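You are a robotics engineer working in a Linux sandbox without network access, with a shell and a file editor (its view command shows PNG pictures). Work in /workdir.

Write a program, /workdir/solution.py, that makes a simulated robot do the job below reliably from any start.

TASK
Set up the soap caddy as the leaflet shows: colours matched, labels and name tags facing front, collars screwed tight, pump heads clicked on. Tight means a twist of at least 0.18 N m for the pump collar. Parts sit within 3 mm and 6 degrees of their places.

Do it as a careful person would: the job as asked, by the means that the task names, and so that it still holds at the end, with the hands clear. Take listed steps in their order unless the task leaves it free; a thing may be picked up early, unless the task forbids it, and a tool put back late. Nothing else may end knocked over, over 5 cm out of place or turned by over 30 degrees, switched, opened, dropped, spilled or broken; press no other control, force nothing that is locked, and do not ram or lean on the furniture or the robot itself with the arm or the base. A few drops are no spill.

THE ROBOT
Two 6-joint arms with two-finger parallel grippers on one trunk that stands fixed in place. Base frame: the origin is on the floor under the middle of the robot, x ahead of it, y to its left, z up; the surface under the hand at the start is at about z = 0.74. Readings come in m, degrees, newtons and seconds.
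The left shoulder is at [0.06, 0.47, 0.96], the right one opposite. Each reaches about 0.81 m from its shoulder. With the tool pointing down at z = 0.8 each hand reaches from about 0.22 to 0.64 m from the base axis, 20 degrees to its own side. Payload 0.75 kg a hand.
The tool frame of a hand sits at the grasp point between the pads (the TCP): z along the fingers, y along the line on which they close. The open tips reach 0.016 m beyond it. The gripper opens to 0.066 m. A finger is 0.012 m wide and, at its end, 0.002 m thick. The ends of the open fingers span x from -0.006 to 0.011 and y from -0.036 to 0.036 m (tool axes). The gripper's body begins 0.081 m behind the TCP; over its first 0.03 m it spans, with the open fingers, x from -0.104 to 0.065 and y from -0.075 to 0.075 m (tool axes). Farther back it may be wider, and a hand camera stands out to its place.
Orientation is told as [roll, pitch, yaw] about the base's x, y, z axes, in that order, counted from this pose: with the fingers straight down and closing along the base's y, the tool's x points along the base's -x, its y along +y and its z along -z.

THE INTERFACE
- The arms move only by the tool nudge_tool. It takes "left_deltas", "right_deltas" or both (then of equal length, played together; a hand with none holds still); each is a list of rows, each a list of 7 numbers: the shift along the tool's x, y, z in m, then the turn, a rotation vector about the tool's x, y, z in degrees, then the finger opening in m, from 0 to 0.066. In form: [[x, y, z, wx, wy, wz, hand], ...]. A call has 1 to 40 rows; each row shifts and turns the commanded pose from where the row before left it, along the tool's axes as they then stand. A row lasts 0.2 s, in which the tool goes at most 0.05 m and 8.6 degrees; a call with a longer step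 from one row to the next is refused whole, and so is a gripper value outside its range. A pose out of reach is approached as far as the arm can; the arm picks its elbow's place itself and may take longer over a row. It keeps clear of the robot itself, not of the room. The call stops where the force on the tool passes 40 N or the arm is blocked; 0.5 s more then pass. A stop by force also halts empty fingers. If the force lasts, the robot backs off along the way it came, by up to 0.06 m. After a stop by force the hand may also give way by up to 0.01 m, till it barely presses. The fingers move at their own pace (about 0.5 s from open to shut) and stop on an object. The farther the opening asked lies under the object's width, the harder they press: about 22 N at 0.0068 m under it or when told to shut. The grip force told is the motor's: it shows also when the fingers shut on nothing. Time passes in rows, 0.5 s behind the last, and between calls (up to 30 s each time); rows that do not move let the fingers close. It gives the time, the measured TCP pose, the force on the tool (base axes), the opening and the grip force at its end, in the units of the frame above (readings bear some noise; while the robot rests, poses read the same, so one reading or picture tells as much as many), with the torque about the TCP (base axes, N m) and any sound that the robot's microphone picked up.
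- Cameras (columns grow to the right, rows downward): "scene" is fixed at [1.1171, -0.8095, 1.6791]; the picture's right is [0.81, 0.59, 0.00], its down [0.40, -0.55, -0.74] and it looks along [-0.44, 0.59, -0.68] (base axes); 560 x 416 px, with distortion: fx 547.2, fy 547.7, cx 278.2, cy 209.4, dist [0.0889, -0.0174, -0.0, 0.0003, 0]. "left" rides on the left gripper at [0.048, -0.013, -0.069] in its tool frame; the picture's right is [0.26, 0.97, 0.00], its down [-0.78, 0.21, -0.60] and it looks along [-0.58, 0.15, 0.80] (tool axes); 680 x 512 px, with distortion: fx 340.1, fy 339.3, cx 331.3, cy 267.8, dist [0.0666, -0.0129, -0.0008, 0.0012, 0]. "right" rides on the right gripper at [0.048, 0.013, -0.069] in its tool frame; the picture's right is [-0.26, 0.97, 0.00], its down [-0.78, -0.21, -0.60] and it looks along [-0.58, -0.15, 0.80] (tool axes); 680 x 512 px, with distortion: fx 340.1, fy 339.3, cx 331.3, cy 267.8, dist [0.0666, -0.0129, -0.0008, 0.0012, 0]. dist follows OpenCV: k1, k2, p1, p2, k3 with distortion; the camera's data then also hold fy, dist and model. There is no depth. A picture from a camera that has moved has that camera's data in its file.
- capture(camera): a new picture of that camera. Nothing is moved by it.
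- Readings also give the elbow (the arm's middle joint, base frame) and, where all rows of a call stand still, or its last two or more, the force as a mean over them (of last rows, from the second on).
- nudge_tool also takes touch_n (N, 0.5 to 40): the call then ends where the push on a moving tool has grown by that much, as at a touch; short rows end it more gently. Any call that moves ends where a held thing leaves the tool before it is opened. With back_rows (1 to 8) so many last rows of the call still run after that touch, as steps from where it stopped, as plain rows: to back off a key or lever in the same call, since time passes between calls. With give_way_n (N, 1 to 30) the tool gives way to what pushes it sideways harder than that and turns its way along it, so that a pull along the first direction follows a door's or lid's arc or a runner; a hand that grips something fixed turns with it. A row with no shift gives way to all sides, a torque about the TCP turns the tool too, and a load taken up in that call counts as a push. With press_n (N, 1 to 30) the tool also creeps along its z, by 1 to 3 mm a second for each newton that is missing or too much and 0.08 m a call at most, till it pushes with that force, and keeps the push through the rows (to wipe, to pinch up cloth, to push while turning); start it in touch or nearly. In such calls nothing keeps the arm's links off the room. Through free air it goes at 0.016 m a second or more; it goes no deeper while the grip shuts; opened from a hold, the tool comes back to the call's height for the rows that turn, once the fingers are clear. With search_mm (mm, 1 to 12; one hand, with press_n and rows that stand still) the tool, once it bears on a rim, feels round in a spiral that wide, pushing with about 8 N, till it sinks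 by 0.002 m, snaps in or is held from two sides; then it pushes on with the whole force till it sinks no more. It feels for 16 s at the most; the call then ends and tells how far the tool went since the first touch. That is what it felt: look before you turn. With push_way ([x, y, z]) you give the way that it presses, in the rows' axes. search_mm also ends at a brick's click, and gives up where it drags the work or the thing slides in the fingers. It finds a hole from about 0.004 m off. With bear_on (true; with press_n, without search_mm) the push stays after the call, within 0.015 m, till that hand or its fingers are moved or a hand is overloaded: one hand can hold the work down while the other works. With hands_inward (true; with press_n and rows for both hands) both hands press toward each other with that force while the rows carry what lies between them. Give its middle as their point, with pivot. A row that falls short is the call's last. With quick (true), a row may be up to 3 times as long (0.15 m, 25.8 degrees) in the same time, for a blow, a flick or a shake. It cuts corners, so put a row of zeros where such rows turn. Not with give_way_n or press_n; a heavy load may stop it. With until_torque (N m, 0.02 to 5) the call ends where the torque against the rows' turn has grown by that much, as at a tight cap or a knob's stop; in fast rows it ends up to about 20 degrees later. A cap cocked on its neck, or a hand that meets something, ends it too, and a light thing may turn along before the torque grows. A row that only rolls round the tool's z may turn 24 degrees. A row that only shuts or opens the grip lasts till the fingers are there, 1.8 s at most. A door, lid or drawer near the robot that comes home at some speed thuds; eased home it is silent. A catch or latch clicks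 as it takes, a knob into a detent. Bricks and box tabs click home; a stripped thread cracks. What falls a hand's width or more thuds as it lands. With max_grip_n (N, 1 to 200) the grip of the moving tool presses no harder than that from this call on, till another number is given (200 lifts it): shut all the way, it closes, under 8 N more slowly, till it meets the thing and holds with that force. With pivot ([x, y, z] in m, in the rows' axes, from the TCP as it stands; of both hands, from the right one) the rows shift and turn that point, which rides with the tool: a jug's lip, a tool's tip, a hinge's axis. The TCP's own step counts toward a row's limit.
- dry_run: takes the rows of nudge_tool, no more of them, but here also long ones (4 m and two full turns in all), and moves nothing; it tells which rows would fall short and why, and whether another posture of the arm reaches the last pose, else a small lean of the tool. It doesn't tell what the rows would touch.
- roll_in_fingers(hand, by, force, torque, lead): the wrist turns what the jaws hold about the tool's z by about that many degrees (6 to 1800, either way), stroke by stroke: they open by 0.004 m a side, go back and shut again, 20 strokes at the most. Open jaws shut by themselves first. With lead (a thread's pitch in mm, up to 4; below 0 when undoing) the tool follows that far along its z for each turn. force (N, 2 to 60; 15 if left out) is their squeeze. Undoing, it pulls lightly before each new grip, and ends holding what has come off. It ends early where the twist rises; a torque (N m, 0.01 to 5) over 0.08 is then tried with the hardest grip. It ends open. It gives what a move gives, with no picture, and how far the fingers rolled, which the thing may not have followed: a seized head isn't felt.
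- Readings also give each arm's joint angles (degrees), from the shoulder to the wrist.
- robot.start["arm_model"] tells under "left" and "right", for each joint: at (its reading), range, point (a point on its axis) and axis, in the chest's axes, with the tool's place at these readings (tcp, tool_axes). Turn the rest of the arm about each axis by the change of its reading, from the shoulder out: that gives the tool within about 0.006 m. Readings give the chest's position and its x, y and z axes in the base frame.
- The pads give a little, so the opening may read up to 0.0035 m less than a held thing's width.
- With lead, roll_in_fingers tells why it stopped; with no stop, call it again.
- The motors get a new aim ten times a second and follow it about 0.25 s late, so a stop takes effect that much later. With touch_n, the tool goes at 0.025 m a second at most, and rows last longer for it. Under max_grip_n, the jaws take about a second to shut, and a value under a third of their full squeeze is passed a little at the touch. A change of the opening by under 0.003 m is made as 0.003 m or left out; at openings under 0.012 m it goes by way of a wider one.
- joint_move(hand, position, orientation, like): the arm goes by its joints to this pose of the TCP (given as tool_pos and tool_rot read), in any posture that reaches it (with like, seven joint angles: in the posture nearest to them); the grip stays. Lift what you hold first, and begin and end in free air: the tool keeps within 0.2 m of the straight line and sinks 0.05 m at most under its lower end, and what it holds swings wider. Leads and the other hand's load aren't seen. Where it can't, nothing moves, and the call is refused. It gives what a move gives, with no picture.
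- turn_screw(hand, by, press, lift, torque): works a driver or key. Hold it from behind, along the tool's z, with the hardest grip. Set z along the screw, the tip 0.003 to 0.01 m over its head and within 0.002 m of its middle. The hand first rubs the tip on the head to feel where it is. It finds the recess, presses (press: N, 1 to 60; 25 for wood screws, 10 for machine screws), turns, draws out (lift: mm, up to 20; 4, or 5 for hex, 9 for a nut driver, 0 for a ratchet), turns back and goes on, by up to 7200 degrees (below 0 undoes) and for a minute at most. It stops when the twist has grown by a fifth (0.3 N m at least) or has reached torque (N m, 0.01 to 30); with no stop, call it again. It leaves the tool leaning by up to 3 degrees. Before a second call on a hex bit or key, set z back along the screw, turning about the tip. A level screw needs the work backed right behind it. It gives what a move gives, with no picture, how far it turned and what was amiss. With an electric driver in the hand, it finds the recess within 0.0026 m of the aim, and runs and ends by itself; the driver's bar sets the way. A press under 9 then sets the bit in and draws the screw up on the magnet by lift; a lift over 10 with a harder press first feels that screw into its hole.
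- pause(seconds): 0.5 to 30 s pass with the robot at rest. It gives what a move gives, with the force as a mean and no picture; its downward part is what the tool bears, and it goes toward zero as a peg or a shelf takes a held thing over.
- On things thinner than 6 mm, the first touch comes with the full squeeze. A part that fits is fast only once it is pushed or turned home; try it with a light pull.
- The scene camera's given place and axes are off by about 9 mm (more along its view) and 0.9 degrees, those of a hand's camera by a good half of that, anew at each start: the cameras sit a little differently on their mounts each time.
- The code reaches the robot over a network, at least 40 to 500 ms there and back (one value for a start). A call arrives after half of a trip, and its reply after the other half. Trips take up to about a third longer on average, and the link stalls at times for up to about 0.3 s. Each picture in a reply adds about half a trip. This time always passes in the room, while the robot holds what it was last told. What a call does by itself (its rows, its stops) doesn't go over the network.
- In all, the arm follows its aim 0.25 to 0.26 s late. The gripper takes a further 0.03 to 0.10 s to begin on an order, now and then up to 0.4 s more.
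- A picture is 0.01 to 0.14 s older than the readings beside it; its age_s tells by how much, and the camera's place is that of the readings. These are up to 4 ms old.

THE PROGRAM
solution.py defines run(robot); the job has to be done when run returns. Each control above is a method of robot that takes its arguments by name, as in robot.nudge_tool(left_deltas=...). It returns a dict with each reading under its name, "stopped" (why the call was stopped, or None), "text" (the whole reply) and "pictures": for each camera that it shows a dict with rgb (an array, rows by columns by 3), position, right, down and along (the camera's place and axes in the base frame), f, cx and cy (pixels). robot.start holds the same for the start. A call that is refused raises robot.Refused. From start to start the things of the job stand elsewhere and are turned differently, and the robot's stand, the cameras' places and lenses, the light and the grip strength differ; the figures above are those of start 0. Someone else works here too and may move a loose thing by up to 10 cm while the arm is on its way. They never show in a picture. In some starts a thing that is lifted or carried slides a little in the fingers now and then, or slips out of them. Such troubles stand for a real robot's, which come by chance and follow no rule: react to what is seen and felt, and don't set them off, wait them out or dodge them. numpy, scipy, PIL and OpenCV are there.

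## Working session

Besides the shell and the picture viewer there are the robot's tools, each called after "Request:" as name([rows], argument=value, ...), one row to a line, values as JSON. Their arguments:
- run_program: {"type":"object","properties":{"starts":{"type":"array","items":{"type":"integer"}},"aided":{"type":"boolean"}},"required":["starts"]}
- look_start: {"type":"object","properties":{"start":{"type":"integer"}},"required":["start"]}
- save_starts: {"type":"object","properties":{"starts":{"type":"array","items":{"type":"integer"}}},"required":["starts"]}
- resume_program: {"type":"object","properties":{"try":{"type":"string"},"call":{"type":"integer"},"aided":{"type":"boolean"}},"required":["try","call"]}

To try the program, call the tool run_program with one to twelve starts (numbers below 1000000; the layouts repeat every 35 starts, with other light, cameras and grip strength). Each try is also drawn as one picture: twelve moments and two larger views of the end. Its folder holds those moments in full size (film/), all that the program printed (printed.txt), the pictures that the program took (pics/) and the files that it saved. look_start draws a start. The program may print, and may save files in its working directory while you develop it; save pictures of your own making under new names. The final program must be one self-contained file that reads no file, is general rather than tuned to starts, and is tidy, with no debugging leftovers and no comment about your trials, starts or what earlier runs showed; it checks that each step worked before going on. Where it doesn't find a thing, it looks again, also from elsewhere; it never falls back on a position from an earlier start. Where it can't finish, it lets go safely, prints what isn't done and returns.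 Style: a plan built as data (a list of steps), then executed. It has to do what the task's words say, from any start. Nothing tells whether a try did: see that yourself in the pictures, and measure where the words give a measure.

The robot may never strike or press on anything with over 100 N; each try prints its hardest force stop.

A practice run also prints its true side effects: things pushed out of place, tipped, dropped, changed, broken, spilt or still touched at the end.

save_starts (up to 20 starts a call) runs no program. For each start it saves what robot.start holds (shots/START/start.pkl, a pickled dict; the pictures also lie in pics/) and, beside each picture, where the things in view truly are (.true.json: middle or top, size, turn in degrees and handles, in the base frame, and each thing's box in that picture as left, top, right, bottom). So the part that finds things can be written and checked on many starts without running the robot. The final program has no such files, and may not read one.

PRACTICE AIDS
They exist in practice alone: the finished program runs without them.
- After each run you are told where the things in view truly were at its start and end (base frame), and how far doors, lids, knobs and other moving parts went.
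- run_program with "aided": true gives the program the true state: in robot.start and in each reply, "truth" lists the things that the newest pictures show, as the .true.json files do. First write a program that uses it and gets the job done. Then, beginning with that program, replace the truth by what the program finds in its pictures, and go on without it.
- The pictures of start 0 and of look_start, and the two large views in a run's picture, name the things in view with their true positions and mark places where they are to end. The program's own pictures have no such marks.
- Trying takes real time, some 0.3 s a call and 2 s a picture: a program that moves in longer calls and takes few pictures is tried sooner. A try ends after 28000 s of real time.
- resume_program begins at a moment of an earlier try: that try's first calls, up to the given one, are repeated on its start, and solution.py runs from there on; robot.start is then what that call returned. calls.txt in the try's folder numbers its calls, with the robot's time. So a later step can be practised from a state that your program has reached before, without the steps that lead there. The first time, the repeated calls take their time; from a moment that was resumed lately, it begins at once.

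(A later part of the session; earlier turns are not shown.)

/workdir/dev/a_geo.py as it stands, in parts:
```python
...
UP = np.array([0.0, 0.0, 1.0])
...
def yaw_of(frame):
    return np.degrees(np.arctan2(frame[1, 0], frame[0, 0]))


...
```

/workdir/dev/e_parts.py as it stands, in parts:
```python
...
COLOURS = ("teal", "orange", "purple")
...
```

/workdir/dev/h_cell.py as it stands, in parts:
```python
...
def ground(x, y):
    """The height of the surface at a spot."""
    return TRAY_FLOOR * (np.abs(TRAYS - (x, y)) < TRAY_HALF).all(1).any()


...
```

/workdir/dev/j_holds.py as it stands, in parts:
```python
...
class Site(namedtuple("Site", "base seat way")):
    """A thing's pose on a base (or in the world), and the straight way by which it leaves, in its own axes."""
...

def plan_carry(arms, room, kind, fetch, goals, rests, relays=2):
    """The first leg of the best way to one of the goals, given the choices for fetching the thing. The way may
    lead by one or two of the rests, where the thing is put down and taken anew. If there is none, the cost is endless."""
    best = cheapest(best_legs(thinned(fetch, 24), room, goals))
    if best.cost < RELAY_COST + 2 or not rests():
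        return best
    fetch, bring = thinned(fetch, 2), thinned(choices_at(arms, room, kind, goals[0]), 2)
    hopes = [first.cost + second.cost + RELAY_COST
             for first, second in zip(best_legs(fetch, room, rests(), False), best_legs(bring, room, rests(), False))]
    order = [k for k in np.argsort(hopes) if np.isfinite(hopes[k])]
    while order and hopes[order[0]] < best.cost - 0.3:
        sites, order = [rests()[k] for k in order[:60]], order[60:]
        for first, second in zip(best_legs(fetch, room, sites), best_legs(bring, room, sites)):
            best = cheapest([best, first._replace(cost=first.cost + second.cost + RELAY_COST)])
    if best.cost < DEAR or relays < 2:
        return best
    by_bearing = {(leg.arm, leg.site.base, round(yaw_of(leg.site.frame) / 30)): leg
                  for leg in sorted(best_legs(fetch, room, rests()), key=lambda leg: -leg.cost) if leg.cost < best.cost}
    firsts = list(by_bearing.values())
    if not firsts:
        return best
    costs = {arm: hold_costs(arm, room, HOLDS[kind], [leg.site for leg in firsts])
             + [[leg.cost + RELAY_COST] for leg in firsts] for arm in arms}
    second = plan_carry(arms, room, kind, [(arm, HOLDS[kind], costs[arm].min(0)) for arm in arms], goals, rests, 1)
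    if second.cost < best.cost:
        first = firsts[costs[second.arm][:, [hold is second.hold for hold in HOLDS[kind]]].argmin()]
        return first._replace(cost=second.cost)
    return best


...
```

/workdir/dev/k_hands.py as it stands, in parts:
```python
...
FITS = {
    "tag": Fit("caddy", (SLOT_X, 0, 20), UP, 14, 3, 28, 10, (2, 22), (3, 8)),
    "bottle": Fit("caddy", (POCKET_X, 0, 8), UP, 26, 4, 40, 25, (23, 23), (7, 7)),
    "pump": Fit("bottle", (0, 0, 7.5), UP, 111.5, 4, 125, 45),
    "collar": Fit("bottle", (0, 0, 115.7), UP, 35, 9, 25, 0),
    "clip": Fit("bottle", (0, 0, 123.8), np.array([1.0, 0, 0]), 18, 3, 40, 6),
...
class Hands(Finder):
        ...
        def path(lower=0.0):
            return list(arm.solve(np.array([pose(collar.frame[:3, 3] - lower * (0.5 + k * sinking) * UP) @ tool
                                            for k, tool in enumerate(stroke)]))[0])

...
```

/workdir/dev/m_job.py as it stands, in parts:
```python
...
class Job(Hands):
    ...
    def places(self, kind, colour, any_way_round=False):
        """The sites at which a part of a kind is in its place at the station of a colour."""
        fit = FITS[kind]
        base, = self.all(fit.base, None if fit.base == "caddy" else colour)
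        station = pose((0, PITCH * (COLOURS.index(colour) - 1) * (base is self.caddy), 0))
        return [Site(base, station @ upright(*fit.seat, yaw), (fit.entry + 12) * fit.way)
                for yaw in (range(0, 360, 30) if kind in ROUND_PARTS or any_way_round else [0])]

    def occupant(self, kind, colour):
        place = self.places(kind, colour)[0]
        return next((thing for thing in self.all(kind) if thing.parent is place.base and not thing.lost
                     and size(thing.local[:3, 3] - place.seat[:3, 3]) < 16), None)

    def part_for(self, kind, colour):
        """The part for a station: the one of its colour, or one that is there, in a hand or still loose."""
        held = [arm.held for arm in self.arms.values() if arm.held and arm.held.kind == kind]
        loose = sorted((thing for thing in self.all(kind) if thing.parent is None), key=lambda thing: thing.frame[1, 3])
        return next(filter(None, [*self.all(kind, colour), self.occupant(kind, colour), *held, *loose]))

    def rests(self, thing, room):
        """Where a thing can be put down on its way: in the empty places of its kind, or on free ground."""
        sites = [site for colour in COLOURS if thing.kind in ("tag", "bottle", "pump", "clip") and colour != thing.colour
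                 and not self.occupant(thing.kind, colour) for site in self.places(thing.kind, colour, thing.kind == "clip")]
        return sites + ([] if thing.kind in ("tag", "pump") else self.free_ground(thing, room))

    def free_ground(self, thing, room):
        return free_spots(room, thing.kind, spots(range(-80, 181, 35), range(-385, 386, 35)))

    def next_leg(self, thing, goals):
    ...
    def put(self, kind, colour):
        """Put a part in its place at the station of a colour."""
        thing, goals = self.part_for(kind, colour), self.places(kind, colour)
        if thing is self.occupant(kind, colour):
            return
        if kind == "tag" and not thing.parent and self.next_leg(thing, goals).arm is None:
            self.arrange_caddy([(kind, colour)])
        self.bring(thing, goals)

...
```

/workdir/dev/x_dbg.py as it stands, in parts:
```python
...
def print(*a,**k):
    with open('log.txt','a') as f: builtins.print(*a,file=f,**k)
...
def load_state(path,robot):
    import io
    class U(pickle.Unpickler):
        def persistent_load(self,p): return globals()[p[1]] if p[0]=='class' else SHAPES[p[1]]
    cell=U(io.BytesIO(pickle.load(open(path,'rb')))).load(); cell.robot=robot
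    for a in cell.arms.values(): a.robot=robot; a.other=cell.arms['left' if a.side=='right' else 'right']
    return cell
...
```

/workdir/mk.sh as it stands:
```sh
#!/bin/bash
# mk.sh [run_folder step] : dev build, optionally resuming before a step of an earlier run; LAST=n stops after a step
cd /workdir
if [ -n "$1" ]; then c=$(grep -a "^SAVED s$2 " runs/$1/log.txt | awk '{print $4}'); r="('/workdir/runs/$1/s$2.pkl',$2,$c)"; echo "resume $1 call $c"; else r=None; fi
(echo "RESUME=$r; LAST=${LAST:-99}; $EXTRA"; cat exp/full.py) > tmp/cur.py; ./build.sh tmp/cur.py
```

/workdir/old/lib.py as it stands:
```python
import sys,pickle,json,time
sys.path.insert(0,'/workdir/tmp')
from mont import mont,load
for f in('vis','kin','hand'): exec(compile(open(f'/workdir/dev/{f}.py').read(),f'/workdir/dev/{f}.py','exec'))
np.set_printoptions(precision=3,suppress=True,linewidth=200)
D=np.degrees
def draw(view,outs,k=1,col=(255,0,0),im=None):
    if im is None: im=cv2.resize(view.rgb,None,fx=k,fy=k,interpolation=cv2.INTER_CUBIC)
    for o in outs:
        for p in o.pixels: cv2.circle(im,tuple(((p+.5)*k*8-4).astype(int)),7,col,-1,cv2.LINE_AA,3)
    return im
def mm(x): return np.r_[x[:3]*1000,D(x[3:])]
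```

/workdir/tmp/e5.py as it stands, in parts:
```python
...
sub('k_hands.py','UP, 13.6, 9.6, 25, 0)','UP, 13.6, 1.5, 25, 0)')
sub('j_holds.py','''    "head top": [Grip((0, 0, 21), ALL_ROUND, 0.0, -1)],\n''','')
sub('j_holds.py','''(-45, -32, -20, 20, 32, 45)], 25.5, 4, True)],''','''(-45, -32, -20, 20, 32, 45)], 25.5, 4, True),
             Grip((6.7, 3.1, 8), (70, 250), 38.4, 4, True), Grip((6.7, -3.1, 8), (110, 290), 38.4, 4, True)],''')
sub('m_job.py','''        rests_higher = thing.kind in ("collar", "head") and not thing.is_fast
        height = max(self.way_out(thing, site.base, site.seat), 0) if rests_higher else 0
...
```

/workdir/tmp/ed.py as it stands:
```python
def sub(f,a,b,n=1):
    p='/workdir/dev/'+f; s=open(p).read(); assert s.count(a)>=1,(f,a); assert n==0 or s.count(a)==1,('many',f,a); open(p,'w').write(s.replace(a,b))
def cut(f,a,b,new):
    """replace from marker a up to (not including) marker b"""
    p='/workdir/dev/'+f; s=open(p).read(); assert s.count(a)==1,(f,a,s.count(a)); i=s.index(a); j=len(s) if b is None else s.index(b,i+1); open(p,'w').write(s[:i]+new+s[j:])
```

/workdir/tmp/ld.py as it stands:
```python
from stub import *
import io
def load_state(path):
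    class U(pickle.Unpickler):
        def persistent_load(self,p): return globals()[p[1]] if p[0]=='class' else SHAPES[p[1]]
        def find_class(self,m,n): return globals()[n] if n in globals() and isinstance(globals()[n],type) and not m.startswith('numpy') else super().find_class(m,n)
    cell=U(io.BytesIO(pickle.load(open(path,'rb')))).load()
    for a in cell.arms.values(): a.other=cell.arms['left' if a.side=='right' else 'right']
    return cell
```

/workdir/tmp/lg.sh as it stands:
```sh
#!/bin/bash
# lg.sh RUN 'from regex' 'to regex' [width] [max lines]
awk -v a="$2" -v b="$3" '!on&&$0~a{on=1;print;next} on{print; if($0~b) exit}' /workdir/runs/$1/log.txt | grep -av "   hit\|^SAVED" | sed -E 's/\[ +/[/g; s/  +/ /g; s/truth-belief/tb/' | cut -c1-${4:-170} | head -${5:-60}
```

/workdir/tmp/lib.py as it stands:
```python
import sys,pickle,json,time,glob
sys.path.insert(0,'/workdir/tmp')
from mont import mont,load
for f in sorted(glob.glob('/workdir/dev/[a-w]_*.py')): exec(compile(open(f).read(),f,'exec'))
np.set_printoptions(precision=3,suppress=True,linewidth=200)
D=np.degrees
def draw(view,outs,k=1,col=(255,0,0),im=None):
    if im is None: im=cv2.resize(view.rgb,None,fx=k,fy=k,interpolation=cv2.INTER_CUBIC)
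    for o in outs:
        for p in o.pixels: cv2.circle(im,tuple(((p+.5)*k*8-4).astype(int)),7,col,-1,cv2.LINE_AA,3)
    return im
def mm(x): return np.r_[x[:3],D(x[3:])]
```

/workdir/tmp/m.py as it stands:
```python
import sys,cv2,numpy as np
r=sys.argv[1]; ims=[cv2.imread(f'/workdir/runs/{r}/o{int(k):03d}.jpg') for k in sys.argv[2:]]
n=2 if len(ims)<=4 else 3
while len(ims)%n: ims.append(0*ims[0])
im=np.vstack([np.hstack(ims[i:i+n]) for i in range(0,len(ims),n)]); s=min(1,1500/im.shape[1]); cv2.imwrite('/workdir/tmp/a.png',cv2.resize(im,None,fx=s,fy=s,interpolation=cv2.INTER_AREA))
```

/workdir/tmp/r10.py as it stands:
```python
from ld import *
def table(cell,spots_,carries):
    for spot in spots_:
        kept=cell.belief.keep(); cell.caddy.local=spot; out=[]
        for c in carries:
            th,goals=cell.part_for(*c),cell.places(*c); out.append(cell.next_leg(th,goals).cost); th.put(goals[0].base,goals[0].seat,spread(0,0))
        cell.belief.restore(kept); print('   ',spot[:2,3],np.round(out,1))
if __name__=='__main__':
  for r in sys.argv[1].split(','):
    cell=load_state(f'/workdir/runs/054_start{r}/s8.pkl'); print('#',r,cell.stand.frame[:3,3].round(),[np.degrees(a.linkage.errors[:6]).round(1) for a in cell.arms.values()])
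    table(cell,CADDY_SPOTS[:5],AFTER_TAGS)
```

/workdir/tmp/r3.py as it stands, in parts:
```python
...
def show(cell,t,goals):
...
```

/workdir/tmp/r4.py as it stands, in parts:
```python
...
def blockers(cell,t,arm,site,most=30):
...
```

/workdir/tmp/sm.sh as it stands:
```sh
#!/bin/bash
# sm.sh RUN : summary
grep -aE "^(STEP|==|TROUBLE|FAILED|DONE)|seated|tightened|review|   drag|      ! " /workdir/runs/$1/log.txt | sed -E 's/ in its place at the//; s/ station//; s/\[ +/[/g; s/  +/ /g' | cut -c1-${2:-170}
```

```bash
cd /workdir; ./mk.sh; cd tmp; cat stub.py; for r in 138 136 139 135; do echo "#### $r"; ls ../runs/054_start$r/s2*.pkl | tr '\n' ' '; echo; ./sm.sh 054_start$r 150 | awk '/STEP 8 /{on=1} on' | grep -aE "^(STEP (8|2.)|== .*clip|TROUBLE|FAILED)" ; grep -a "spots" ../runs/054_start$r/log.txt; done
```

```text
from lib import *
def desc(leg,t):
    if leg.arm is None: return 'NONE'
    z=-(t.frame@leg.hold.tool)[:3,2]; return f"{leg.arm.side[0]}{D(np.arccos(min(z[2],1))):.0f}{'u' if leg.hold.tool[2,0]>0 else 'd'}:{leg.cost:.1f}"
class Stub:
    def __init__(s,n): s.start=pickle.load(open(f'/workdir/shots/{n}/start.pkl','rb'))
def stub(n):
    tr=json.load(open(f'/workdir/shots/{n}/pics/000_scene.true.json'))['things']
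    b=np.mean([t['centre'] for t in tr if t['name']=='square pump bottle'],0)*1000; p=np.mean([t['centre'] for t in tr if t['name']=='dip tube pump'],0)*1000
    d=p-b; yaw=np.arctan2(d[1],d[0])-np.arctan2(580,-22); o=b+spin([0,0,yaw])@[40,290,0]; o[2]=740; K=pose(o,spin([0,0,yaw]))
    cell=Job(Stub(n),K); cell.K=K
    def put(t,T): t.put(None,T,spread(0,0)); t.lost=False
    put(cell.all('caddy')[0],upright(30,0,0))
    for i,(k,yw,hy) in enumerate(zip((-1,0,1),(4,8,-6),(15,-10,0))):
        for kind,x,cols,a in(('bottle',-40,('purple','teal','orange'),yw),('tag',55,('orange','purple','teal'),0),('clip',130.3,('teal','orange','purple'),0)):
            put(cell.all(kind,cols[i])[0],upright(x,-290+k*85,4,a))
        put(cell.all('holder')[i],upright(55,-290+k*85,4)); put(cell.all('collar')[i],upright(35,290+k*85,4)); put(cell.all('head')[i],upright(115,290+k*85,4,hy))
    for kind,name,mid in(('collar','pump collar',0),('head','press-on pump head',13.3)):
        for t,u in zip(cell.all(kind),[u for u in tr if u['name']==name]):
            c=carry(inverse(K),1000*np.array(u['centre'])); a=u['yaw']-90-D(yaw); near=min(cell.all(kind),key=lambda t:size(t.frame[:2,3]-c[:2])); put(near,upright(c[0],c[1],4,a)@pose((-mid,0,0)))
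    cell.belief.doubt*=1e-4
    return cell
def mm(x): return np.r_[x[:3],np.degrees(x[3:])]
#### 138
../runs/054_start138/s2.pkl ../runs/054_start138/s20.pkl ../runs/054_start138/s21.pkl ../runs/054_start138/s22.pkl 
STEP 8 draw the caddy within reach for the rest call 281 t 618.7 cpu 182
STEP 20 screw the purple bottle's collar tight call 731 t 1425.9 cpu 269
STEP 21 slide the purple lock clip on call 783 t 1566.0 cpu 272
== purple clip right lean 54 az 179 down w21.8 cost 10.16 [-50.16 -53.85 132.12] passes 0
== purple clip left lean 42 az 88 down w21.8 cost 5.54 [60. 315. 4.] passes 0
== purple clip left lean 6 az 270 up w21.8 cost 1.76 [-49.48 90.46 132.34] passes 0
STEP 22 slide the orange lock clip on call 865 t 1686.1 cpu 286
TROUBLE slide the orange lock clip on : the orange clip cannot be brought to its place 865
TROUBLE slide the orange lock clip on : the orange clip cannot be brought to its place 868
TROUBLE slide the orange lock clip on : the orange clip cannot be brought to its place 870
TROUBLE slide the orange lock clip on : the orange clip cannot be brought to its place 872
TROUBLE slide the orange lock clip on : the orange clip cannot be brought to its place 874
FAILED Could not slide the orange lock clip on: the orange clip cannot be brought to its place.
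FAILED Not done: slide the orange lock clip on; slide the teal lock clip on; see that the teal lock clip sits right; click a head onto the teal bottle
   spots [120.43  26.15  25.74  25.68 120.6  142.41 226.3  141.08 333.1 ]
   spots [117.93 214.54 125.34 121.36 124.09 315.07 217.04 313.78 331.41]
#### 136
../runs/054_start136/s2.pkl ../runs/054_start136/s20.pkl ../runs/054_start136/s21.pkl ../runs/054_start136/s22.pkl 
STEP 8 draw the caddy within reach for the rest call 297 t 615.5 cpu 181
TROUBLE stand the orange bottle in its pocket : the orange bottle is not where it was 359
STEP 20 screw the purple bottle's collar tight call 748 t 1409.1 cpu 266
STEP 21 slide the purple lock clip on call 821 t 1561.3 cpu 271
== purple clip right lean 48 az 180 down w21.8 cost 8.40 [-48.24 -68.29 132.01] passes 0
== purple clip left lean 42 az 91 down w21.8 cost 4.37 [60. 350. 4.] passes 0
TROUBLE slide the purple lock clip on : the fingers did not get a proper hold of the purple clip 864
== purple clip left lean 42 az 91 down w21.8 cost 4.50 [60. 350. 4.] passes 0
== purple clip left lean 12 az 60 up w21.8 cost 0.72 [-52.64 76.03 132.31] passes 0
STEP 22 slide the orange lock clip on call 921 t 1713.8 cpu 286
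TROUBLE slide the orange lock clip on : the orange clip cannot be brought to its place 921
TROUBLE slide the orange lock clip on : the orange clip cannot be brought to its place 924
TROUBLE slide the orange lock clip on : the orange clip cannot be brought to its place 926
TROUBLE slide the orange lock clip on : the orange clip cannot be brought to its place 928
TROUBLE slide the orange lock clip on : the orange clip cannot be brought to its place 930
FAILED Could not slide the orange lock clip on: the orange clip cannot be brought to its place.
FAILED Not done: slide the orange lock clip on; slide the teal lock clip on; see that the teal lock clip sits right; click a head onto the teal bottle
   spots [119.88  25.34  24.91  25.12 110.95 227.04 225.98 140.05 323.6 ]
   spots [116.98 121.86 120.55 118.74 118.4  314.75 216.8  218.37 324.54]
#### 139
../runs/054_start139/s2.pkl ../runs/054_start139/s20.pkl ../runs/054_start139/s21.pkl ../runs/054_start139/s22.pkl 
STEP 8 draw the caddy within reach for the rest call 273 t 637.9 cpu 173
STEP 20 screw the purple bottle's collar tight call 731 t 1509.7 cpu 261
STEP 21 slide the purple lock clip on call 794 t 1661.8 cpu 265
== purple clip right lean 54 az 179 down w21.8 cost 9.91 [-50.21 -69.91 132.12] passes 0
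== purple clip left lean 42 az 93 down w21.8 cost 5.23 [60. 315. 4.] passes 0
== purple clip left lean 6 az 272 up w21.8 cost 2.35 [-53.79 74.23 132.32] passes 0
STEP 22 slide the orange lock clip on call 879 t 1808.4 cpu 280
TROUBLE slide the orange lock clip on : the orange clip cannot be brought to its place 879
TROUBLE slide the orange lock clip on : the orange clip cannot be brought to its place 882
TROUBLE slide the orange lock clip on : the orange clip cannot be brought to its place 884
TROUBLE slide the orange lock clip on : the orange clip cannot be brought to its place 887
TROUBLE slide the orange lock clip on : the orange clip cannot be brought to its place 890
FAILED Could not slide the orange lock clip on: the orange clip cannot be brought to its place.
FAILED Not done: slide the orange lock clip on; slide the teal lock clip on; see that the teal lock clip sits right; click a head onto the teal bottle
   spots [130.03  35.05  25.74  26.15 130.07 227.23 226.33 140.95 332.81]
   spots [213.06 214.21 122.36 121.   129.71 220.92 217.28 313.25 328.91]
#### 135
../runs/054_start135/s2.pkl ../runs/054_start135/s20.pkl ../runs/054_start135/s21.pkl ../runs/054_start135/s22.pkl ../runs/054_start135/s23.pkl 
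STEP 8 draw the caddy within reach for the rest call 300 t 626.2 cpu 178
STEP 20 screw the purple bottle's collar tight call 681 t 1426.8 cpu 263
STEP 21 slide the purple lock clip on call 758 t 1582.2 cpu 266
== purple clip right lean 48 az 200 down w25.5 cost 14.00 [-10. -245. 4.] passes 0
== purple clip right lean 42 az 269 down w21.8 cost 3.66 [-49.48 -71.63 131.96] passes 0
== purple clip left lean 12 az 58 up w21.8 cost 0.42 [-50.59 71.83 132.21] passes 0
STEP 22 slide the orange lock clip on call 841 t 1710.6 cpu 282
== orange clip right lean 42 az 180 down w21.8 cost 3.95 [-49.54 -72.05 132.2 ] passes 0
== orange clip left lean 0 az 202 down w21.8 cost 0.66 [-50.44 -0.08 132.26] passes 0
STEP 23 slide the teal lock clip on call 899 t 1802.6 cpu 294
TROUBLE slide the teal lock clip on : the teal clip cannot be brought to its place 899
TROUBLE slide the teal lock clip on : the teal clip cannot be brought to its place 902
TROUBLE slide the teal lock clip on : the teal clip cannot be brought to its place 904
TROUBLE slide the teal lock clip on : the teal clip cannot be brought to its place 906
TROUBLE slide the teal lock clip on : the teal clip cannot be brought to its place 908
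FAILED Could not slide the teal lock clip on: the teal clip cannot be brought to its place.
FAILED Not done: slide the teal lock clip on; see that the teal lock clip sits right; click a head onto the teal bottle; see that the orange lock clip
   spots [24.73 24.03 24.   24.07 24.16 26.4  24.43 24.38 25.04]
   spots [124.11 123.92 124.2  125.25 126.58 126.61 127.01 127.58 130.15]
```

View /workdir/start0/pics/000_scene.png

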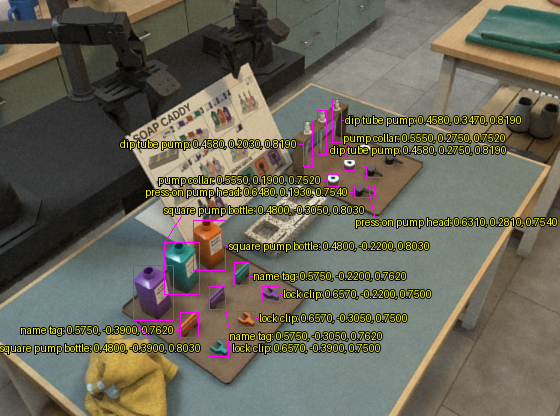

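```bash
cd /workdir/tmp; cat > r11.py <<'E'
from r3 import *
from r4 import blockers
for run,k,col in (('138',22,'orange'),('135',23,'teal')):
    cell=load_state(f'/workdir/runs/054_start{run}/s{k}.pkl'); print('#',run)
    t=cell.part_for('clip',col); goals=cell.places('clip',col)
    show(cell,t,goals)
    for a in cell.arms.values():
        print(a.side,'src'); blockers(cell,t,a,Site(None,t.frame,FITS[t.kind].lift*UP),8)
        print(a.side,'goal'); blockers(cell,t,a,goals[0],8)
E
python3 r11.py
```

```text
# 138
orange clip [ 131. -291.    4.] 0 parent None stand [-569.  -34. -741.] -0.1 caddy [-40.  19.] -0.4
   src right kin 62 0.4 free 30 0.4 r36d:0.4
   src left kin 0 inf free 0 inf 
   goal right kin 0 inf free 0 inf 
   goal left kin 18 0.4 free 4 0.4 
  leg inf None 1.2
right src
   lean 36 az 180 down w21.8 c0.4
   lean 36 az 180 up w21.8 c0.4
   lean 30 az 180 up w21.8 c0.4
   lean 42 az 180 down w21.8 c0.5
   lean 42 az 180 up w21.8 c0.5 None:1.0@31
   lean 30 az 180 down w21.8 c0.6
   lean 48 az 180 up w21.8 c0.9 None:-16.0@31
   lean 48 az 180 down w21.8 c0.9
right goal
left src
left goal
   lean 30 az 180 up w21.8 c0.4 leaflet:-28.7@31
   lean 36 az 180 up w21.8 c0.4 leaflet:-37.0@31
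   lean 36 az 180 down w21.8 c0.4
   lean 30 az 180 down w21.8 c0.5
   lean 42 az 180 up w21.8 c0.5 leaflet:-27.0@31
   lean 42 az 180 down w21.8 c0.5
   lean 48 az 180 up w21.8 c0.6 leaflet:-37.2@31
   lean 48 az 180 down w21.8 c0.6 leaflet:-4.4@10
# 135
teal clip [ 130. -376.    4.] -1 parent None stand [-521. -155. -740.] 0.6 caddy [-40.  -0.] 0.2
   src right kin 109 0.2 free 32 0.2 r24u:0.2
   src left kin 0 inf free 0 inf 
   goal right kin 0 inf free 0 inf 
   goal left kin 24 0.1 free 11 0.1 
  leg inf None 1.1
right src
   lean 24 az 179 up w21.8 c0.2
   lean 24 az 179 down w21.8 c0.2
   lean 18 az 179 up w21.8 c0.2
   lean 30 az 179 down w21.8 c0.3
   lean 30 az 179 up w21.8 c0.3
   lean 18 az 179 down w21.8 c0.3
   lean 36 az 179 down w21.8 c0.4
   lean 36 az 179 up w21.8 c0.4 None:-0.4@18
right goal
left src
left goal
   lean 12 az 181 up w21.8 c0.1
   lean 18 az 180 up w21.8 c0.1
   lean 18 az 180 down w21.8 c0.1
   lean 12 az 181 down w21.8 c0.1
   lean 24 az 180 up w21.8 c0.2 leaflet:-12.2@31
   lean 24 az 180 down w21.8 c0.2
   lean 30 az 180 up w21.8 c0.3 leaflet:-26.1@31
   lean 30 az 180 down w21.8 c0.3
```

```bash
cd /workdir/tmp; cat > p3.py <<'E'
from ed import *
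cut('m_job.py','''    def rests(self, thing, room):''','''    def free_ground''','''    def rests(self, thing, room):
        """Where a thing can be put down on its way: in the empty places of its kind, or on free ground.
        A clip may sit on a stem any way round, also on its own."""
        sites = [site for colour in COLOURS if thing.kind in ("tag", "bottle", "pump", "clip")
                 and self.occupant(thing.kind, colour) in (None, thing)
                 for site in self.places(thing.kind, colour, thing.kind == "clip")[colour == thing.colour:]]
        return sites + ([] if thing.kind in ("tag", "pump") else self.free_ground(thing, room))

''')
E
cat ed.py; python3 p3.py; cd ..; grep -n "def rests" -A10 dev/m_job.py; ./mk.sh; cd tmp; time python3 r10.py 138,136,139,135
```

```text
def sub(f,a,b,n=1):
    p='/workdir/dev/'+f; s=open(p).read(); assert s.count(a)>=1,(f,a); assert n==0 or s.count(a)==1,('many',f,a); open(p,'w').write(s.replace(a,b))
def cut(f,a,b,new):
    """replace from marker a up to (not including) marker b"""
    p='/workdir/dev/'+f; s=open(p).read(); assert s.count(a)==1,(f,a,s.count(a)); i=s.index(a); j=len(s) if b is None else s.index(b,i+1); open(p,'w').write(s[:i]+new+s[j:])
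32:    def rests(self, thing, room):
33-        """Where a thing can be put down on its way: in the empty places of its kind, or on free ground.
34-        A clip may sit on a stem any way round, also on its own."""
35-        sites = [site for colour in COLOURS if thing.kind in ("tag", "bottle", "pump", "clip")
36-                 and self.occupant(thing.kind, colour) in (None, thing)
37-                 for site in self.places(thing.kind, colour, thing.kind == "clip")[colour == thing.colour:]]
38-        return sites + ([] if thing.kind in ("tag", "pump") else self.free_ground(thing, room))
39-
40-    def free_ground(self, thing, room):
41-        return free_spots(room, thing.kind, spots(range(-80, 181, 35), range(-385, 386, 35)))
42-
# 138 [-571.  -34. -740.] [array([-0.4,  0.4, -0.1,  0.3, -0.6,  0.4]), array([ 0.5, -0.2, -0. , -2.3,  0.1,  1.7])]
    [-43. -37.] [1.3 0.6 0.2 1.9 1.  0.6 4.  0.7 0.3 inf 3.9 0.5 1.9 0.7 0.3]
    [-43. -18.] [3.7 0.8 0.3 1.5 0.8 0.4 3.4 0.6 0.2 inf 8.1 0.6 1.5 0.5 0.2]
    [-43.   0.] [ 3.6  1.   0.4  1.3  0.7  0.4  3.   0.4  0.1 11.8  7.7  0.9  1.   0.5  0.2]
    [-43.  18.] [3.5 1.1 0.5 1.1 0.6 0.3 2.  0.4 0.1 9.2 7.8 1.3 0.8 0.3 0.2]
    [-43.  37.] [3.7 1.4 0.6 1.  0.6 0.3 1.6 0.2 0.  8.1 8.1 5.4 0.6 0.3 0.2]
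# 136 [-566.  -11. -741.] [array([-0.3,  0.6, -0.1,  1.4,  0.9, -0.5]), array([ 0.9, -0.4,  0. , -2.5,  2.6,  3.2])]
    [-43. -37.] [1.  0.5 0.2 2.2 1.1 0.6 4.7 0.7 0.2 inf 1.4 0.5 2.7 0.7 0.3]
    [-43. -18.] [ 3.1  0.6  0.2  1.6  0.8  0.5  2.   0.5  0.2  9.  12.9  0.5  2.1  0.5  0.2]
    [-43.   0.] [3.3 0.8 0.3 1.5 0.8 0.4 1.2 0.4 0.1 9.  8.3 0.8 1.4 0.4 0.2]
    [-43.  18.] [3.5 0.9 0.4 1.1 0.6 0.3 0.9 0.3 0.1 8.1 8.2 1.  1.  0.3 0.1]
    [-43.  37.] [3.5 1.1 0.5 1.1 0.6 0.3 0.7 0.2 0.  7.6 8.8 1.7 0.7 0.3 0.1]
# 139 [-569.  -35. -742.] [array([-0.9,  0.5,  0.2,  4.9, -0.7,  3.9]), array([ 0.1,  0.2,  0.5,  1.1, -0. ,  1. ])]
    [-43. -37.] [1.4 0.6 0.2 1.8 0.9 0.5 3.6 0.6 0.2 inf inf 0.5 1.8 0.6 0.3]
    [-43. -18.] [3.7 0.8 0.3 1.4 0.8 0.4 3.3 0.5 0.2 inf 8.  0.7 1.3 0.5 0.2]
    [-43.   0.] [ 3.6  0.9  0.3  1.2  0.7  0.4  2.2  0.4  0.1 10.1  7.9  0.9  0.9  0.4  0.2]
    [-43.  18.] [3.5 1.1 0.5 1.1 0.6 0.3 1.7 0.3 0.1 9.  8.2 1.5 0.8 0.3 0.2]
    [-43.  37.] [ 3.8  1.7  0.5  0.9  0.5  0.3  1.4  0.2  0.   8.1 11.2  inf  0.6  0.3  0.2]
# 135 [-520. -157. -740.] [array([-0.1, -0.2, -0.4,  1.7, -2.5, -1. ]), array([-0.5, -0.3,  0. ,  4.2, -0.4, -2. ])]
    [-43. -37.] [ 3.1  1.4  0.5  0.4  0.2  0.1  0.1  0.   0.  13.9  4.   3.9  0.2  0.   0. ]
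    [-43. -18.] [ 3.1  1.7  0.7  0.3  0.2  0.1  0.1  0.   0.  13.9  3.6  3.9  0.1  0.   0. ]
    [-43.   0.] [ 3.1  2.   0.9  0.3  0.2  0.1  0.   0.   0.  13.8  3.6  4.1  0.1  0.   0. ]
    [-43.  18.] [ 3.1  3.   1.1  0.2  0.1  0.1  0.   0.   0.  13.8  3.5  4.4  0.1  0.   0. ]
    [-43.  37.] [ 3.1  3.1  1.3  0.2  0.1  0.1  0.   0.   0.  14.3  4.   5.8  0.1  0.   0. ]
real	0m55.079s
user	0m51.802s
sys	0m3.171s
```

```bash
cd /workdir/tmp; cat > p3.py <<'E'
from ed import *
sub('m_job.py','''        if thing is self.occupant(kind, colour):
            return
        if kind == "tag"''','''        if thing is self.occupant(kind, colour) and (kind != "clip" or abs(yaw_of(thing.local)) < 20):
            return
        if kind == "tag"''')
sub('j_holds.py','goals, rests, relays=2):','goals, rests, relays=3):')
sub('j_holds.py','goals, rests, 1)','goals, rests,\n                        relays - 1)')
sub('j_holds.py','lead by one or two of the rests, where the thing is put down and taken anew. If there is none, the cost is endless.','lead by rests, where the thing is put down and taken anew. If there is none, the cost is endless.')
E
python3 p3.py; cd ..; ./mk.sh; cd tmp; time python3 r10.py 138,139,135
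```

```text
# 138 [-571.  -34. -740.] [array([-0.4,  0.4, -0.1,  0.3, -0.6,  0.4]), array([ 0.5, -0.2, -0. , -2.3,  0.1,  1.7])]
    [-43. -37.] [ 1.3  0.6  0.2  1.9  1.   0.6  4.   0.7  0.3 11.4  3.9  0.5  1.9  0.7  0.3]
    [-43. -18.] [ 3.7  0.8  0.3  1.5  0.8  0.4  3.4  0.6  0.2 10.9  8.1  0.6  1.5  0.5  0.2]
    [-43.   0.] [ 3.6  1.   0.4  1.3  0.7  0.4  3.   0.4  0.1 10.8  7.7  0.9  1.   0.5  0.2]
    [-43.  18.] [3.5 1.1 0.5 1.1 0.6 0.3 2.  0.4 0.1 9.2 7.8 1.3 0.8 0.3 0.2]
    [-43.  37.] [3.7 1.4 0.6 1.  0.6 0.3 1.6 0.2 0.  8.1 8.1 5.4 0.6 0.3 0.2]
# 139 [-569.  -35. -742.] [array([-0.9,  0.5,  0.2,  4.9, -0.7,  3.9]), array([ 0.1,  0.2,  0.5,  1.1, -0. ,  1. ])]
    [-43. -37.] [ 1.4  0.6  0.2  1.8  0.9  0.5  3.6  0.6  0.2 12.2 14.   0.5  1.8  0.6  0.3]
    [-43. -18.] [ 3.7  0.8  0.3  1.4  0.8  0.4  3.3  0.5  0.2 11.   8.   0.7  1.3  0.5  0.2]
    [-43.   0.] [ 3.6  0.9  0.3  1.2  0.7  0.4  2.2  0.4  0.1 10.1  7.9  0.9  0.9  0.4  0.2]
    [-43.  18.] [3.5 1.1 0.5 1.1 0.6 0.3 1.7 0.3 0.1 9.  8.2 1.5 0.8 0.3 0.2]
    [-43.  37.] [ 3.8  1.7  0.5  0.9  0.5  0.3  1.4  0.2  0.   8.1  9.5 14.2  0.6  0.3  0.2]
# 135 [-520. -157. -740.] [array([-0.1, -0.2, -0.4,  1.7, -2.5, -1. ]), array([-0.5, -0.3,  0. ,  4.2, -0.4, -2. ])]
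    [-43. -37.] [ 3.1  1.4  0.5  0.4  0.2  0.1  0.1  0.   0.  13.9  4.   3.9  0.2  0.   0. ]
    [-43. -18.] [ 3.1  1.7  0.7  0.3  0.2  0.1  0.1  0.   0.  13.9  3.6  3.9  0.1  0.   0. ]
    [-43.   0.] [ 3.1  2.   0.9  0.3  0.2  0.1  0.   0.   0.  13.8  3.6  4.1  0.1  0.   0. ]
    [-43.  18.] [ 3.1  3.   1.1  0.2  0.1  0.1  0.   0.   0.  13.8  3.5  4.4  0.1  0.   0. ]
    [-43.  37.] [ 3.1  3.1  1.3  0.2  0.1  0.1  0.   0.   0.  14.3  4.   5.8  0.1  0.   0. ]
real	1m5.666s
user	1m1.936s
sys	0m3.831s
```

```bash
cd /workdir/tmp; ./lg.sh 054_start113 '^STEP 21' '^FAILED' 190 70
```

```text
STEP 21 slide the purple lock clip on call 782 t 1589.2 cpu 255
== purple clip right lean 48 az 180 down w21.8 cost 9.05 [-10. -315. 4.] passes 0
 look 234 sighted tool [0.93 -0.48 0.21 0.33 -0.03 -0.1 ] r 0.1s
 look 235 sighted tool [-0.07 0.65 -0.02 0.16 0.02 0.1 ] r 0.1s
 look 236 grasp tool [0.04 0.21 0.11 0.03 -0.01 0.05] r 0.1s
 look 237 held [np.float64(0.74), np.float64(0.67), np.float64(0.73), np.float64(0.71)] [-1.67 -0.08 -0.56 0.49 0.66 0.21]
 look 238 held [np.float64(0.81), np.float64(0.76), np.float64(0.73), np.float64(0.79)] [-1.64 -0.06 -1.02 0.55 0.47 0.12]
 look 239 sighted tool [0.24 0.25 0.14 0.11 -0.03 0.03] r 0.1s
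== purple clip right lean 36 az 301 down w21.8 cost 5.09 [-51.05 -36.07 132.42] passes 0
 look 240 sighted tool [-0.14 0.09 -0.08 0.08 0.04 0.09] r caddy:0.53 0.2s
 look 241 sighted tool [0.05 0.01 -0.26 0.01 -0.04 0.06] r caddy:0.51 0.2s
 look 242 grasp tool [0.24 -0.03 0.28 0.01 -0.07 0.04] r caddy:0.46 0.2s
 look 243 held [np.float64(0.81), np.float64(0.88), np.float64(0.82), np.float64(0.91)] [-0.88 -0.41 2.06 0.18 0.35 -0.09]
 look 245 held2 [np.float64(0.52), np.float64(0.62), np.float64(0.63), np.float64(0.67)] [0.44 0.11 -0.81 0.54 1.89 0.08]
 look 246 line_up tool [0.08 -0. 0.33 -0.01 0. -0.08] r caddy:0.81 purple clip:0.67 0.6s
 own [-1.08 -26.37 -0.84 -2.06 -0.23 -0.8 ] [0.37 0.01 -0.56 0.79 1.86 0.05] tb [0.11 0.26 -0.83]
 look 247 line_up tool [0.07 -0.13 0.16 -0.04 0.02 -0.02] l caddy:0.74 purple clip:0.73 0.3s
 obs [-1.04 -27.18 -0.12 -1.83 -0.41 -1.01] [0.61 -0.01 -1.63 1.08 1.62 0.1 ] tb [0.13 1.09 -1.53]
 mouth [-1.65 -13.25 3.05 -1.5 -0.46 -0.65]
 midway [1.11 -7.85 1.56 -1.67 -0.9 -0.87]
 slid [1.86 -1.69 2.76 -1.61 -1.47 -0.62] t=1665.6 F=[8.2 5.1 -0.6] M=[-0.03 0.1 0.09] w=21.0/26.5
 look 249 held2 [np.float64(0.54), np.float64(0.48), np.float64(0.48), np.float64(0.54)] [-0.04 -0.08 0.1 0.45 1. -0.08]
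 home [-1.07 1.44 1.68 -0.48 -0.37 0.3 ] t=1665.6 F=[8.2 5.1 -0.6] M=[-0.03 0.1 0.09] w=21.0/26.5 tb [-1.33 3.6 -0.24]
 look 250 sighted tool [1.26 -1.03 -0.57 -0.32 -0.3 -0.18] r caddy:0.80 purple clip:0.15 0.3s
TROUBLE slide the purple lock clip on : the purple clip is not where it was 833
 review purple clip
 look 251 locate tool [-0.02 -0.44 0.05 -0.12 -0.07 0.03] r caddy:0.81 purple clip:0.16 0.4s
 look 252 locate tool [0.55 -0.06 0.18 0.07 -0.08 -0.1 ] r caddy:0.78 purple clip:0.15 0.4s
 look 253 locate tool [-0.23 -0.58 0.24 -0.01 -0.02 -0.05] l caddy:0.81 purple clip:0.31 0.6s
 look 254 survey tool [0.01 0.29 0.17 0.12 0.07 -0.14] r tray:0.97 tray:1.00 leaflet:0.97 caddy:0.73 0.3s
 look 255 survey tool [0.21 0. 0.15 0.1 0.05 -0.05] r tray:0.98 tray:0.93 leaflet:0.96 caddy:0.78 0.5s
 look 256 survey tool [0.17 0.1 0.45 -0.05 -0.17 -0.02] r tray:0.99 tray:0.95 leaflet:0.97 caddy:0.86 0.4s
 look 260 survey tool [-0.2 -0.2 0.41 0. 0. -0.01] l tray:0.90 tray:0.52 leaflet:0.96 rack:0.63 caddy:0.77 0.3s
 look 261 survey tool [-0.03 -0.2 0.1 -0.04 0.05 0.05] l tray:1.00 tray:1.00 leaflet:1.00 caddy:0.85 0.4s
 look 262 survey tool [-0.29 -0.05 0.31 0.05 0.1 -0.02] l tray:1.00 tray:0.87 caddy:0.65 0.3s
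 look 266 survey tool [-0.4 0.6 -0.21 -0.03 0.07 -0. ] r tray:0.97 tray:1.00 leaflet:0.93 caddy:0.77 0.4s
 look 267 survey tool [0.01 0.05 -0.28 0. 0.03 -0.07] r tray:0.96 tray:1.00 leaflet:1.00 caddy:0.80 0.3s
 look 268 survey tool [0.03 0.37 -0.05 -0.02 -0.03 -0.05] r tray:0.97 tray:0.99 leaflet:0.92 caddy:0.72 0.3s
 look 272 survey tool [0.07 0.02 -0.15 -0.1 -0.08 -0.12] l tray:0.74 leaflet:0.89 rack:0.93 caddy:0.68 0.2s
 look 273 survey tool [0.07 -0.24 0.41 -0.08 -0.01 0. ] l tray:0.85 leaflet:1.00 rack:0.84 caddy:0.83 0.2s
 look 274 survey tool [-0.1 0.3 0.07 -0.05 0.04 -0.04] l tray:0.98 tray:0.93 leaflet:0.97 rack:0.84 caddy:0.76 0.3s
 look 278 survey tool [0.2 -0.23 -0.43 -0.02 -0.01 -0.03] r tray:1.00 caddy:0.60 0.1s
 look 279 survey tool [0.45 -0.38 -0.14 0.03 -0.08 -0.1 ] r tray:1.00 caddy:0.61 0.1s
 look 280 survey tool [0.29 -0.31 0.06 -0.02 -0.02 -0.09] r tray:1.00 tray:0.96 caddy:0.64 orange clip:0.47 0.2s
 look 284 survey tool [-0.24 -0.21 -0.15 -0.05 0.07 0.02] r tray:0.97 leaflet:0.98 caddy:0.59 0.3s
 look 285 survey tool [0.09 0.01 -0.2 -0.01 -0.04 -0. ] r tray:1.00 caddy:0.55 0.1s
 look 286 survey tool [-0.09 -0.11 -0.1 -0. -0. 0.03] r tray:0.97 leaflet:0.98 caddy:0.59 0.1s
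 look 290 survey tool [0.1 0.31 0.22 0.02 -0.01 0.04] l tray:0.90 caddy:0.75 0.1s
 look 291 survey tool [-0.04 0.52 -1.16 0.17 0.01 -0.06] l tray:1.00 0.1s
 look 292 survey tool [-0.29 0.11 -0.14 -0.04 0.04 -0.12] l tray:0.99 tray:1.00 caddy:0.67 0.2s
 look 296 survey tool [-0.29 0.35 -0.35 -0.05 0.01 -0.14] l tray:0.93 leaflet:0.71 rack:0.97 caddy:0.71 0.3s
 look 297 survey tool [0.04 0.34 -0.24 0.13 -0.05 -0.15] l tray:1.00 rack:0.86 0.1s
 look 298 survey tool [-0.22 0.3 0.1 -0.06 -0.06 -0.14] l tray:0.91 leaflet:0.62 rack:0.99 caddy:0.32 0.3s
 look 302 survey tool [-0.45 -1.16 -0.3 -0.01 0.1 -0.04] r tray:0.97 leaflet:0.99 caddy:0.66 0.2s
 look 303 survey tool [-1.11 -0.14 -0.02 -0.04 0.13 0.09] r tray:0.99 caddy:0.18 0.1s
 look 304 survey tool [0.01 -0.27 -0.41 -0.17 -0.09 0.12] r tray:0.99 leaflet:0.59 0.1s
 look 308 survey tool [0.03 -0.05 -0.03 0.09 0.04 -0.06] r tray:1.00 0.1s
 look 309 survey tool [0.29 0.01 -0.33 -0.07 -0.06 -0.03] r tray:1.00 0.1s
 look 310 survey tool [-0.16 -0.93 0.53 -0.07 -0.01 0.06] r tray:1.00 0.1s
 look 314 survey tool [-0.12 0.33 0.3 0.03 -0.03 -0.12] l tray:0.77 leaflet:0.96 rack:0.70 0.1s
 look 315 survey tool [-1.36 0.31 0.54 0.06 0.27 -0.16] l tray:0.98 rack:0.91 0.1s
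 look 316 survey tool [0.06 -0.51 -0.55 -0.02 0.05 -0.06] l tray:0.71 leaflet:0.83 rack:0.78 0.1s
 look 320 survey tool [-0.17 0.07 0.09 0.02 0.02 -0.05] l tray:1.00 0.1s
 look 321 survey tool [-0.38 -0.1 -0.21 0. 0.07 -0.1 ] l tray:1.00 0.1s
 look 322 survey tool [-0.29 1.04 0.95 0.01 -0.01 -0.09] l tray:1.00 0.1s
FAILED Could not slide the purple lock clip on: not found: purple clip.
```

```bash
cd /workdir/tmp; python3 m.py 054_start113 246 247 248 249 250 251
```

```text
(no output)
```

View /workdir/tmp/a.png

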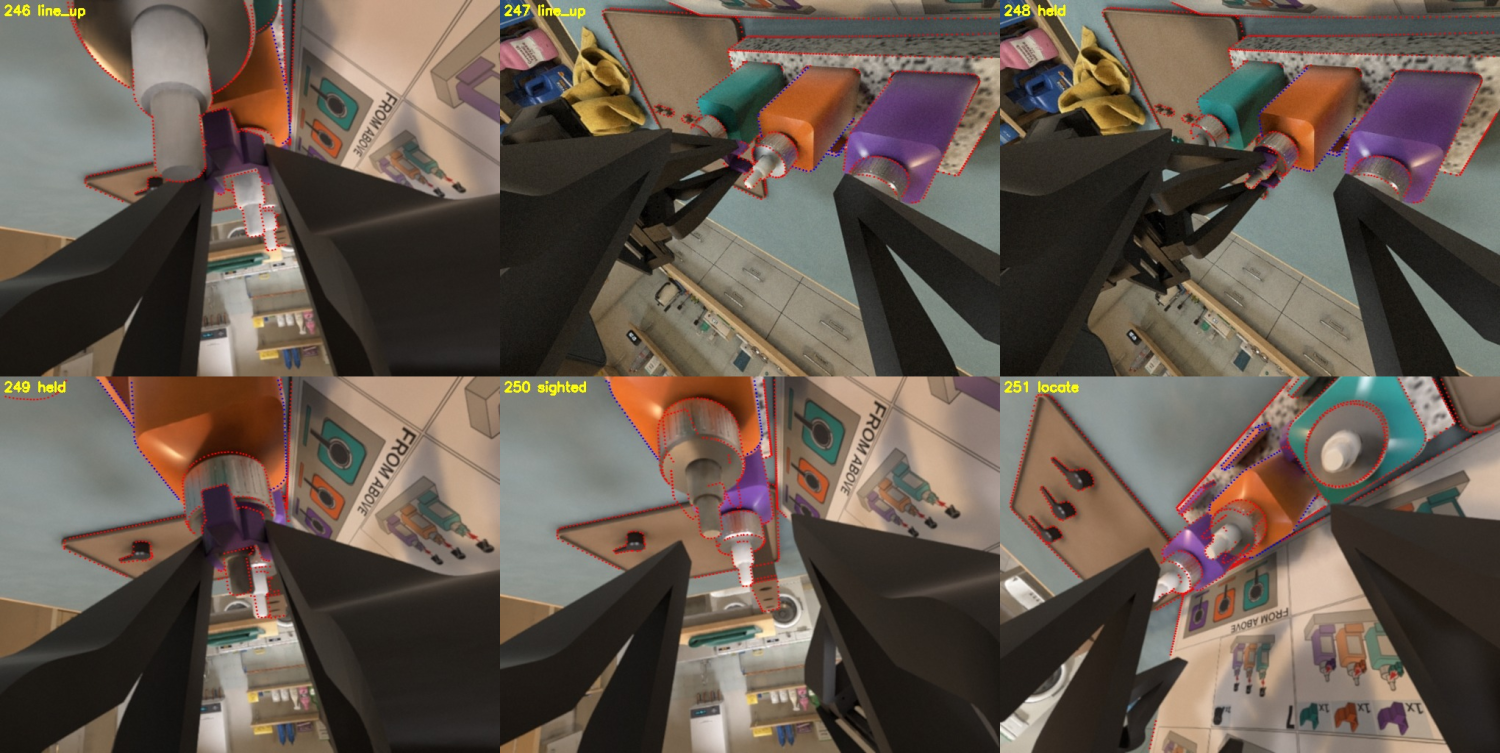

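```bash
cd /workdir/tmp; cat > z.py <<'E'
import sys,cv2,numpy as np
# z.py RUN k,x,y,half ...
r=sys.argv[1]; out=[]
for a in sys.argv[2:]:
    k,x,y,h=map(int,a.split(',')); im=cv2.imread(f'/workdir/runs/{r}/o{k:03d}.jpg'); im=cv2.copyMakeBorder(im,h,h,h,h,0)
    im=cv2.resize(im[y:y+2*h,x:x+2*h],(500,500),interpolation=cv2.INTER_CUBIC); out.append((255*(im/255.)**.7).astype('uint8'))
while len(out)>3 and len(out)%3: out.append(0*out[0])
cv2.imwrite('/workdir/tmp/a.png',np.vstack([np.hstack(out[i:i+3]) for i in range(0,len(out),3)]))
E
python3 z.py 054_start113 248,360,220,60 249,315,200,110 250,290,160,130; ls ../runs/054_start113 | grep -v "^o[0-9]" | head -50 | tr '\n' ' '
```

```text
calls.txt film film.png log.txt looks.pkl pics printed.txt s1.pkl s10.pkl s11.pkl s12.pkl s13.pkl s14.pkl s15.pkl s16.pkl s17.pkl s18.pkl s19.pkl s2.pkl s20.pkl s21.pkl s3.pkl s34.pkl s4.pkl s5.pkl s6.pkl s7.pkl s8.pkl s9.pkl solution.py 
```

View /workdir/tmp/a.png

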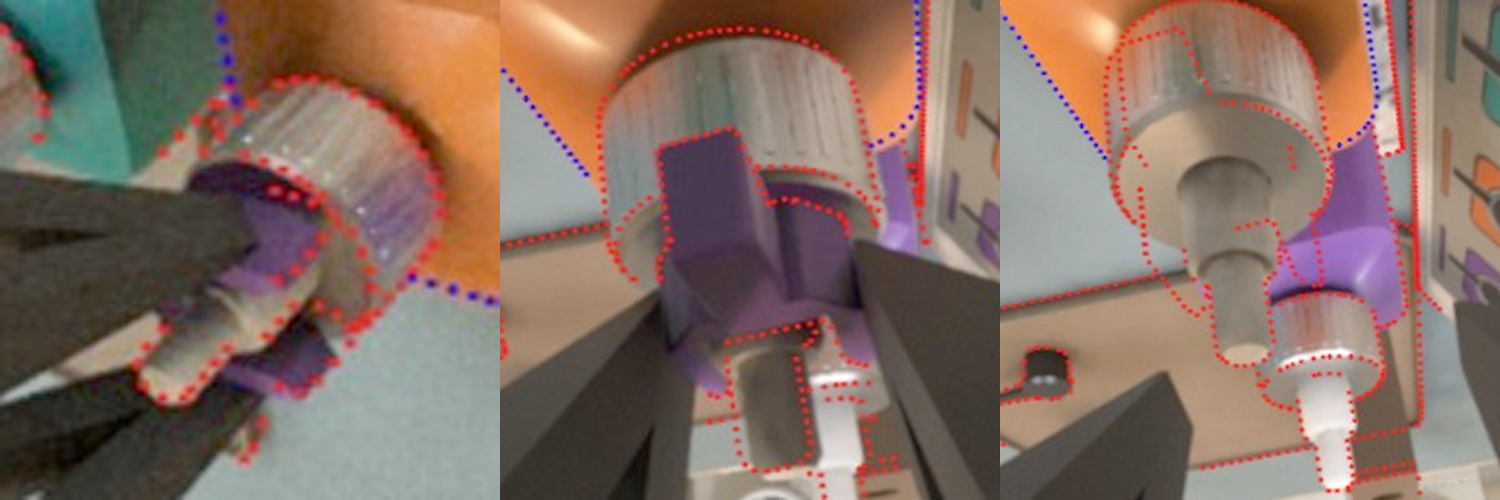

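```bash
cd /workdir/runs/054_start113; ls pics | sed -n '1,6p'; ls pics | wc -l; sed -n '815,836p' calls.txt | cut -c1-200; ls pics | grep -E "^8[23]" | tr '\n' ' '
```

```text
000_left.json
000_left.png
000_right.json
000_right.png
000_scene.json
000_scene.png
566
815 1652.2 s nudge_tool
816 1652.4 s capture
817 1652.6 s capture
818 1655.2 s nudge_tool
819 1655.3 s capture
820 1656.1 s capture
821 1658.1 s nudge_tool
822 1659.2 s nudge_tool
823 1660.4 s nudge_tool
824 1662.0 s nudge_tool
825 1663.3 s nudge_tool
826 1664.3 s nudge_tool
827 1665.6 s nudge_tool
828 1665.7 s capture
829 1665.9 s capture
830 1667.9 s joint_move
831 1669.0 s nudge_tool
832 1671.2 s nudge_tool
833 1671.3 s capture
834 1672.6 s joint_move
835 1674.7 s nudge_tool
836 1675.5 s joint_move
830_left.json 830_left.png 833_right.json 833_right.png 835_right.json 835_right.png 837_right.json 837_right.png 
```

```bash
cd /workdir/tmp; python3 - <<'E'
import cv2,numpy as np
a,b=[cv2.imread(f'/workdir/runs/054_start113/o{k}.jpg') for k in (247,248)]
import glob,os
fs=sorted(glob.glob('/workdir/runs/054_start113/pics/*_left.png')); print([os.path.basename(f) for f in fs if 780<int(os.path.basename(f).split('_')[0])<860])
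d=np.dstack([cv2.cvtColor(a,6),cv2.cvtColor(b,6),cv2.cvtColor(b,6)])
cv2.imwrite('a.png',cv2.resize(d[20:330,220:680],None,fx=3,fy=3,interpolation=cv2.INTER_CUBIC))
E
```

```text
['785_left.png', '791_left.png', '797_left.png', '803_left.png', '810_left.png', '816_left.png', '830_left.png']
```

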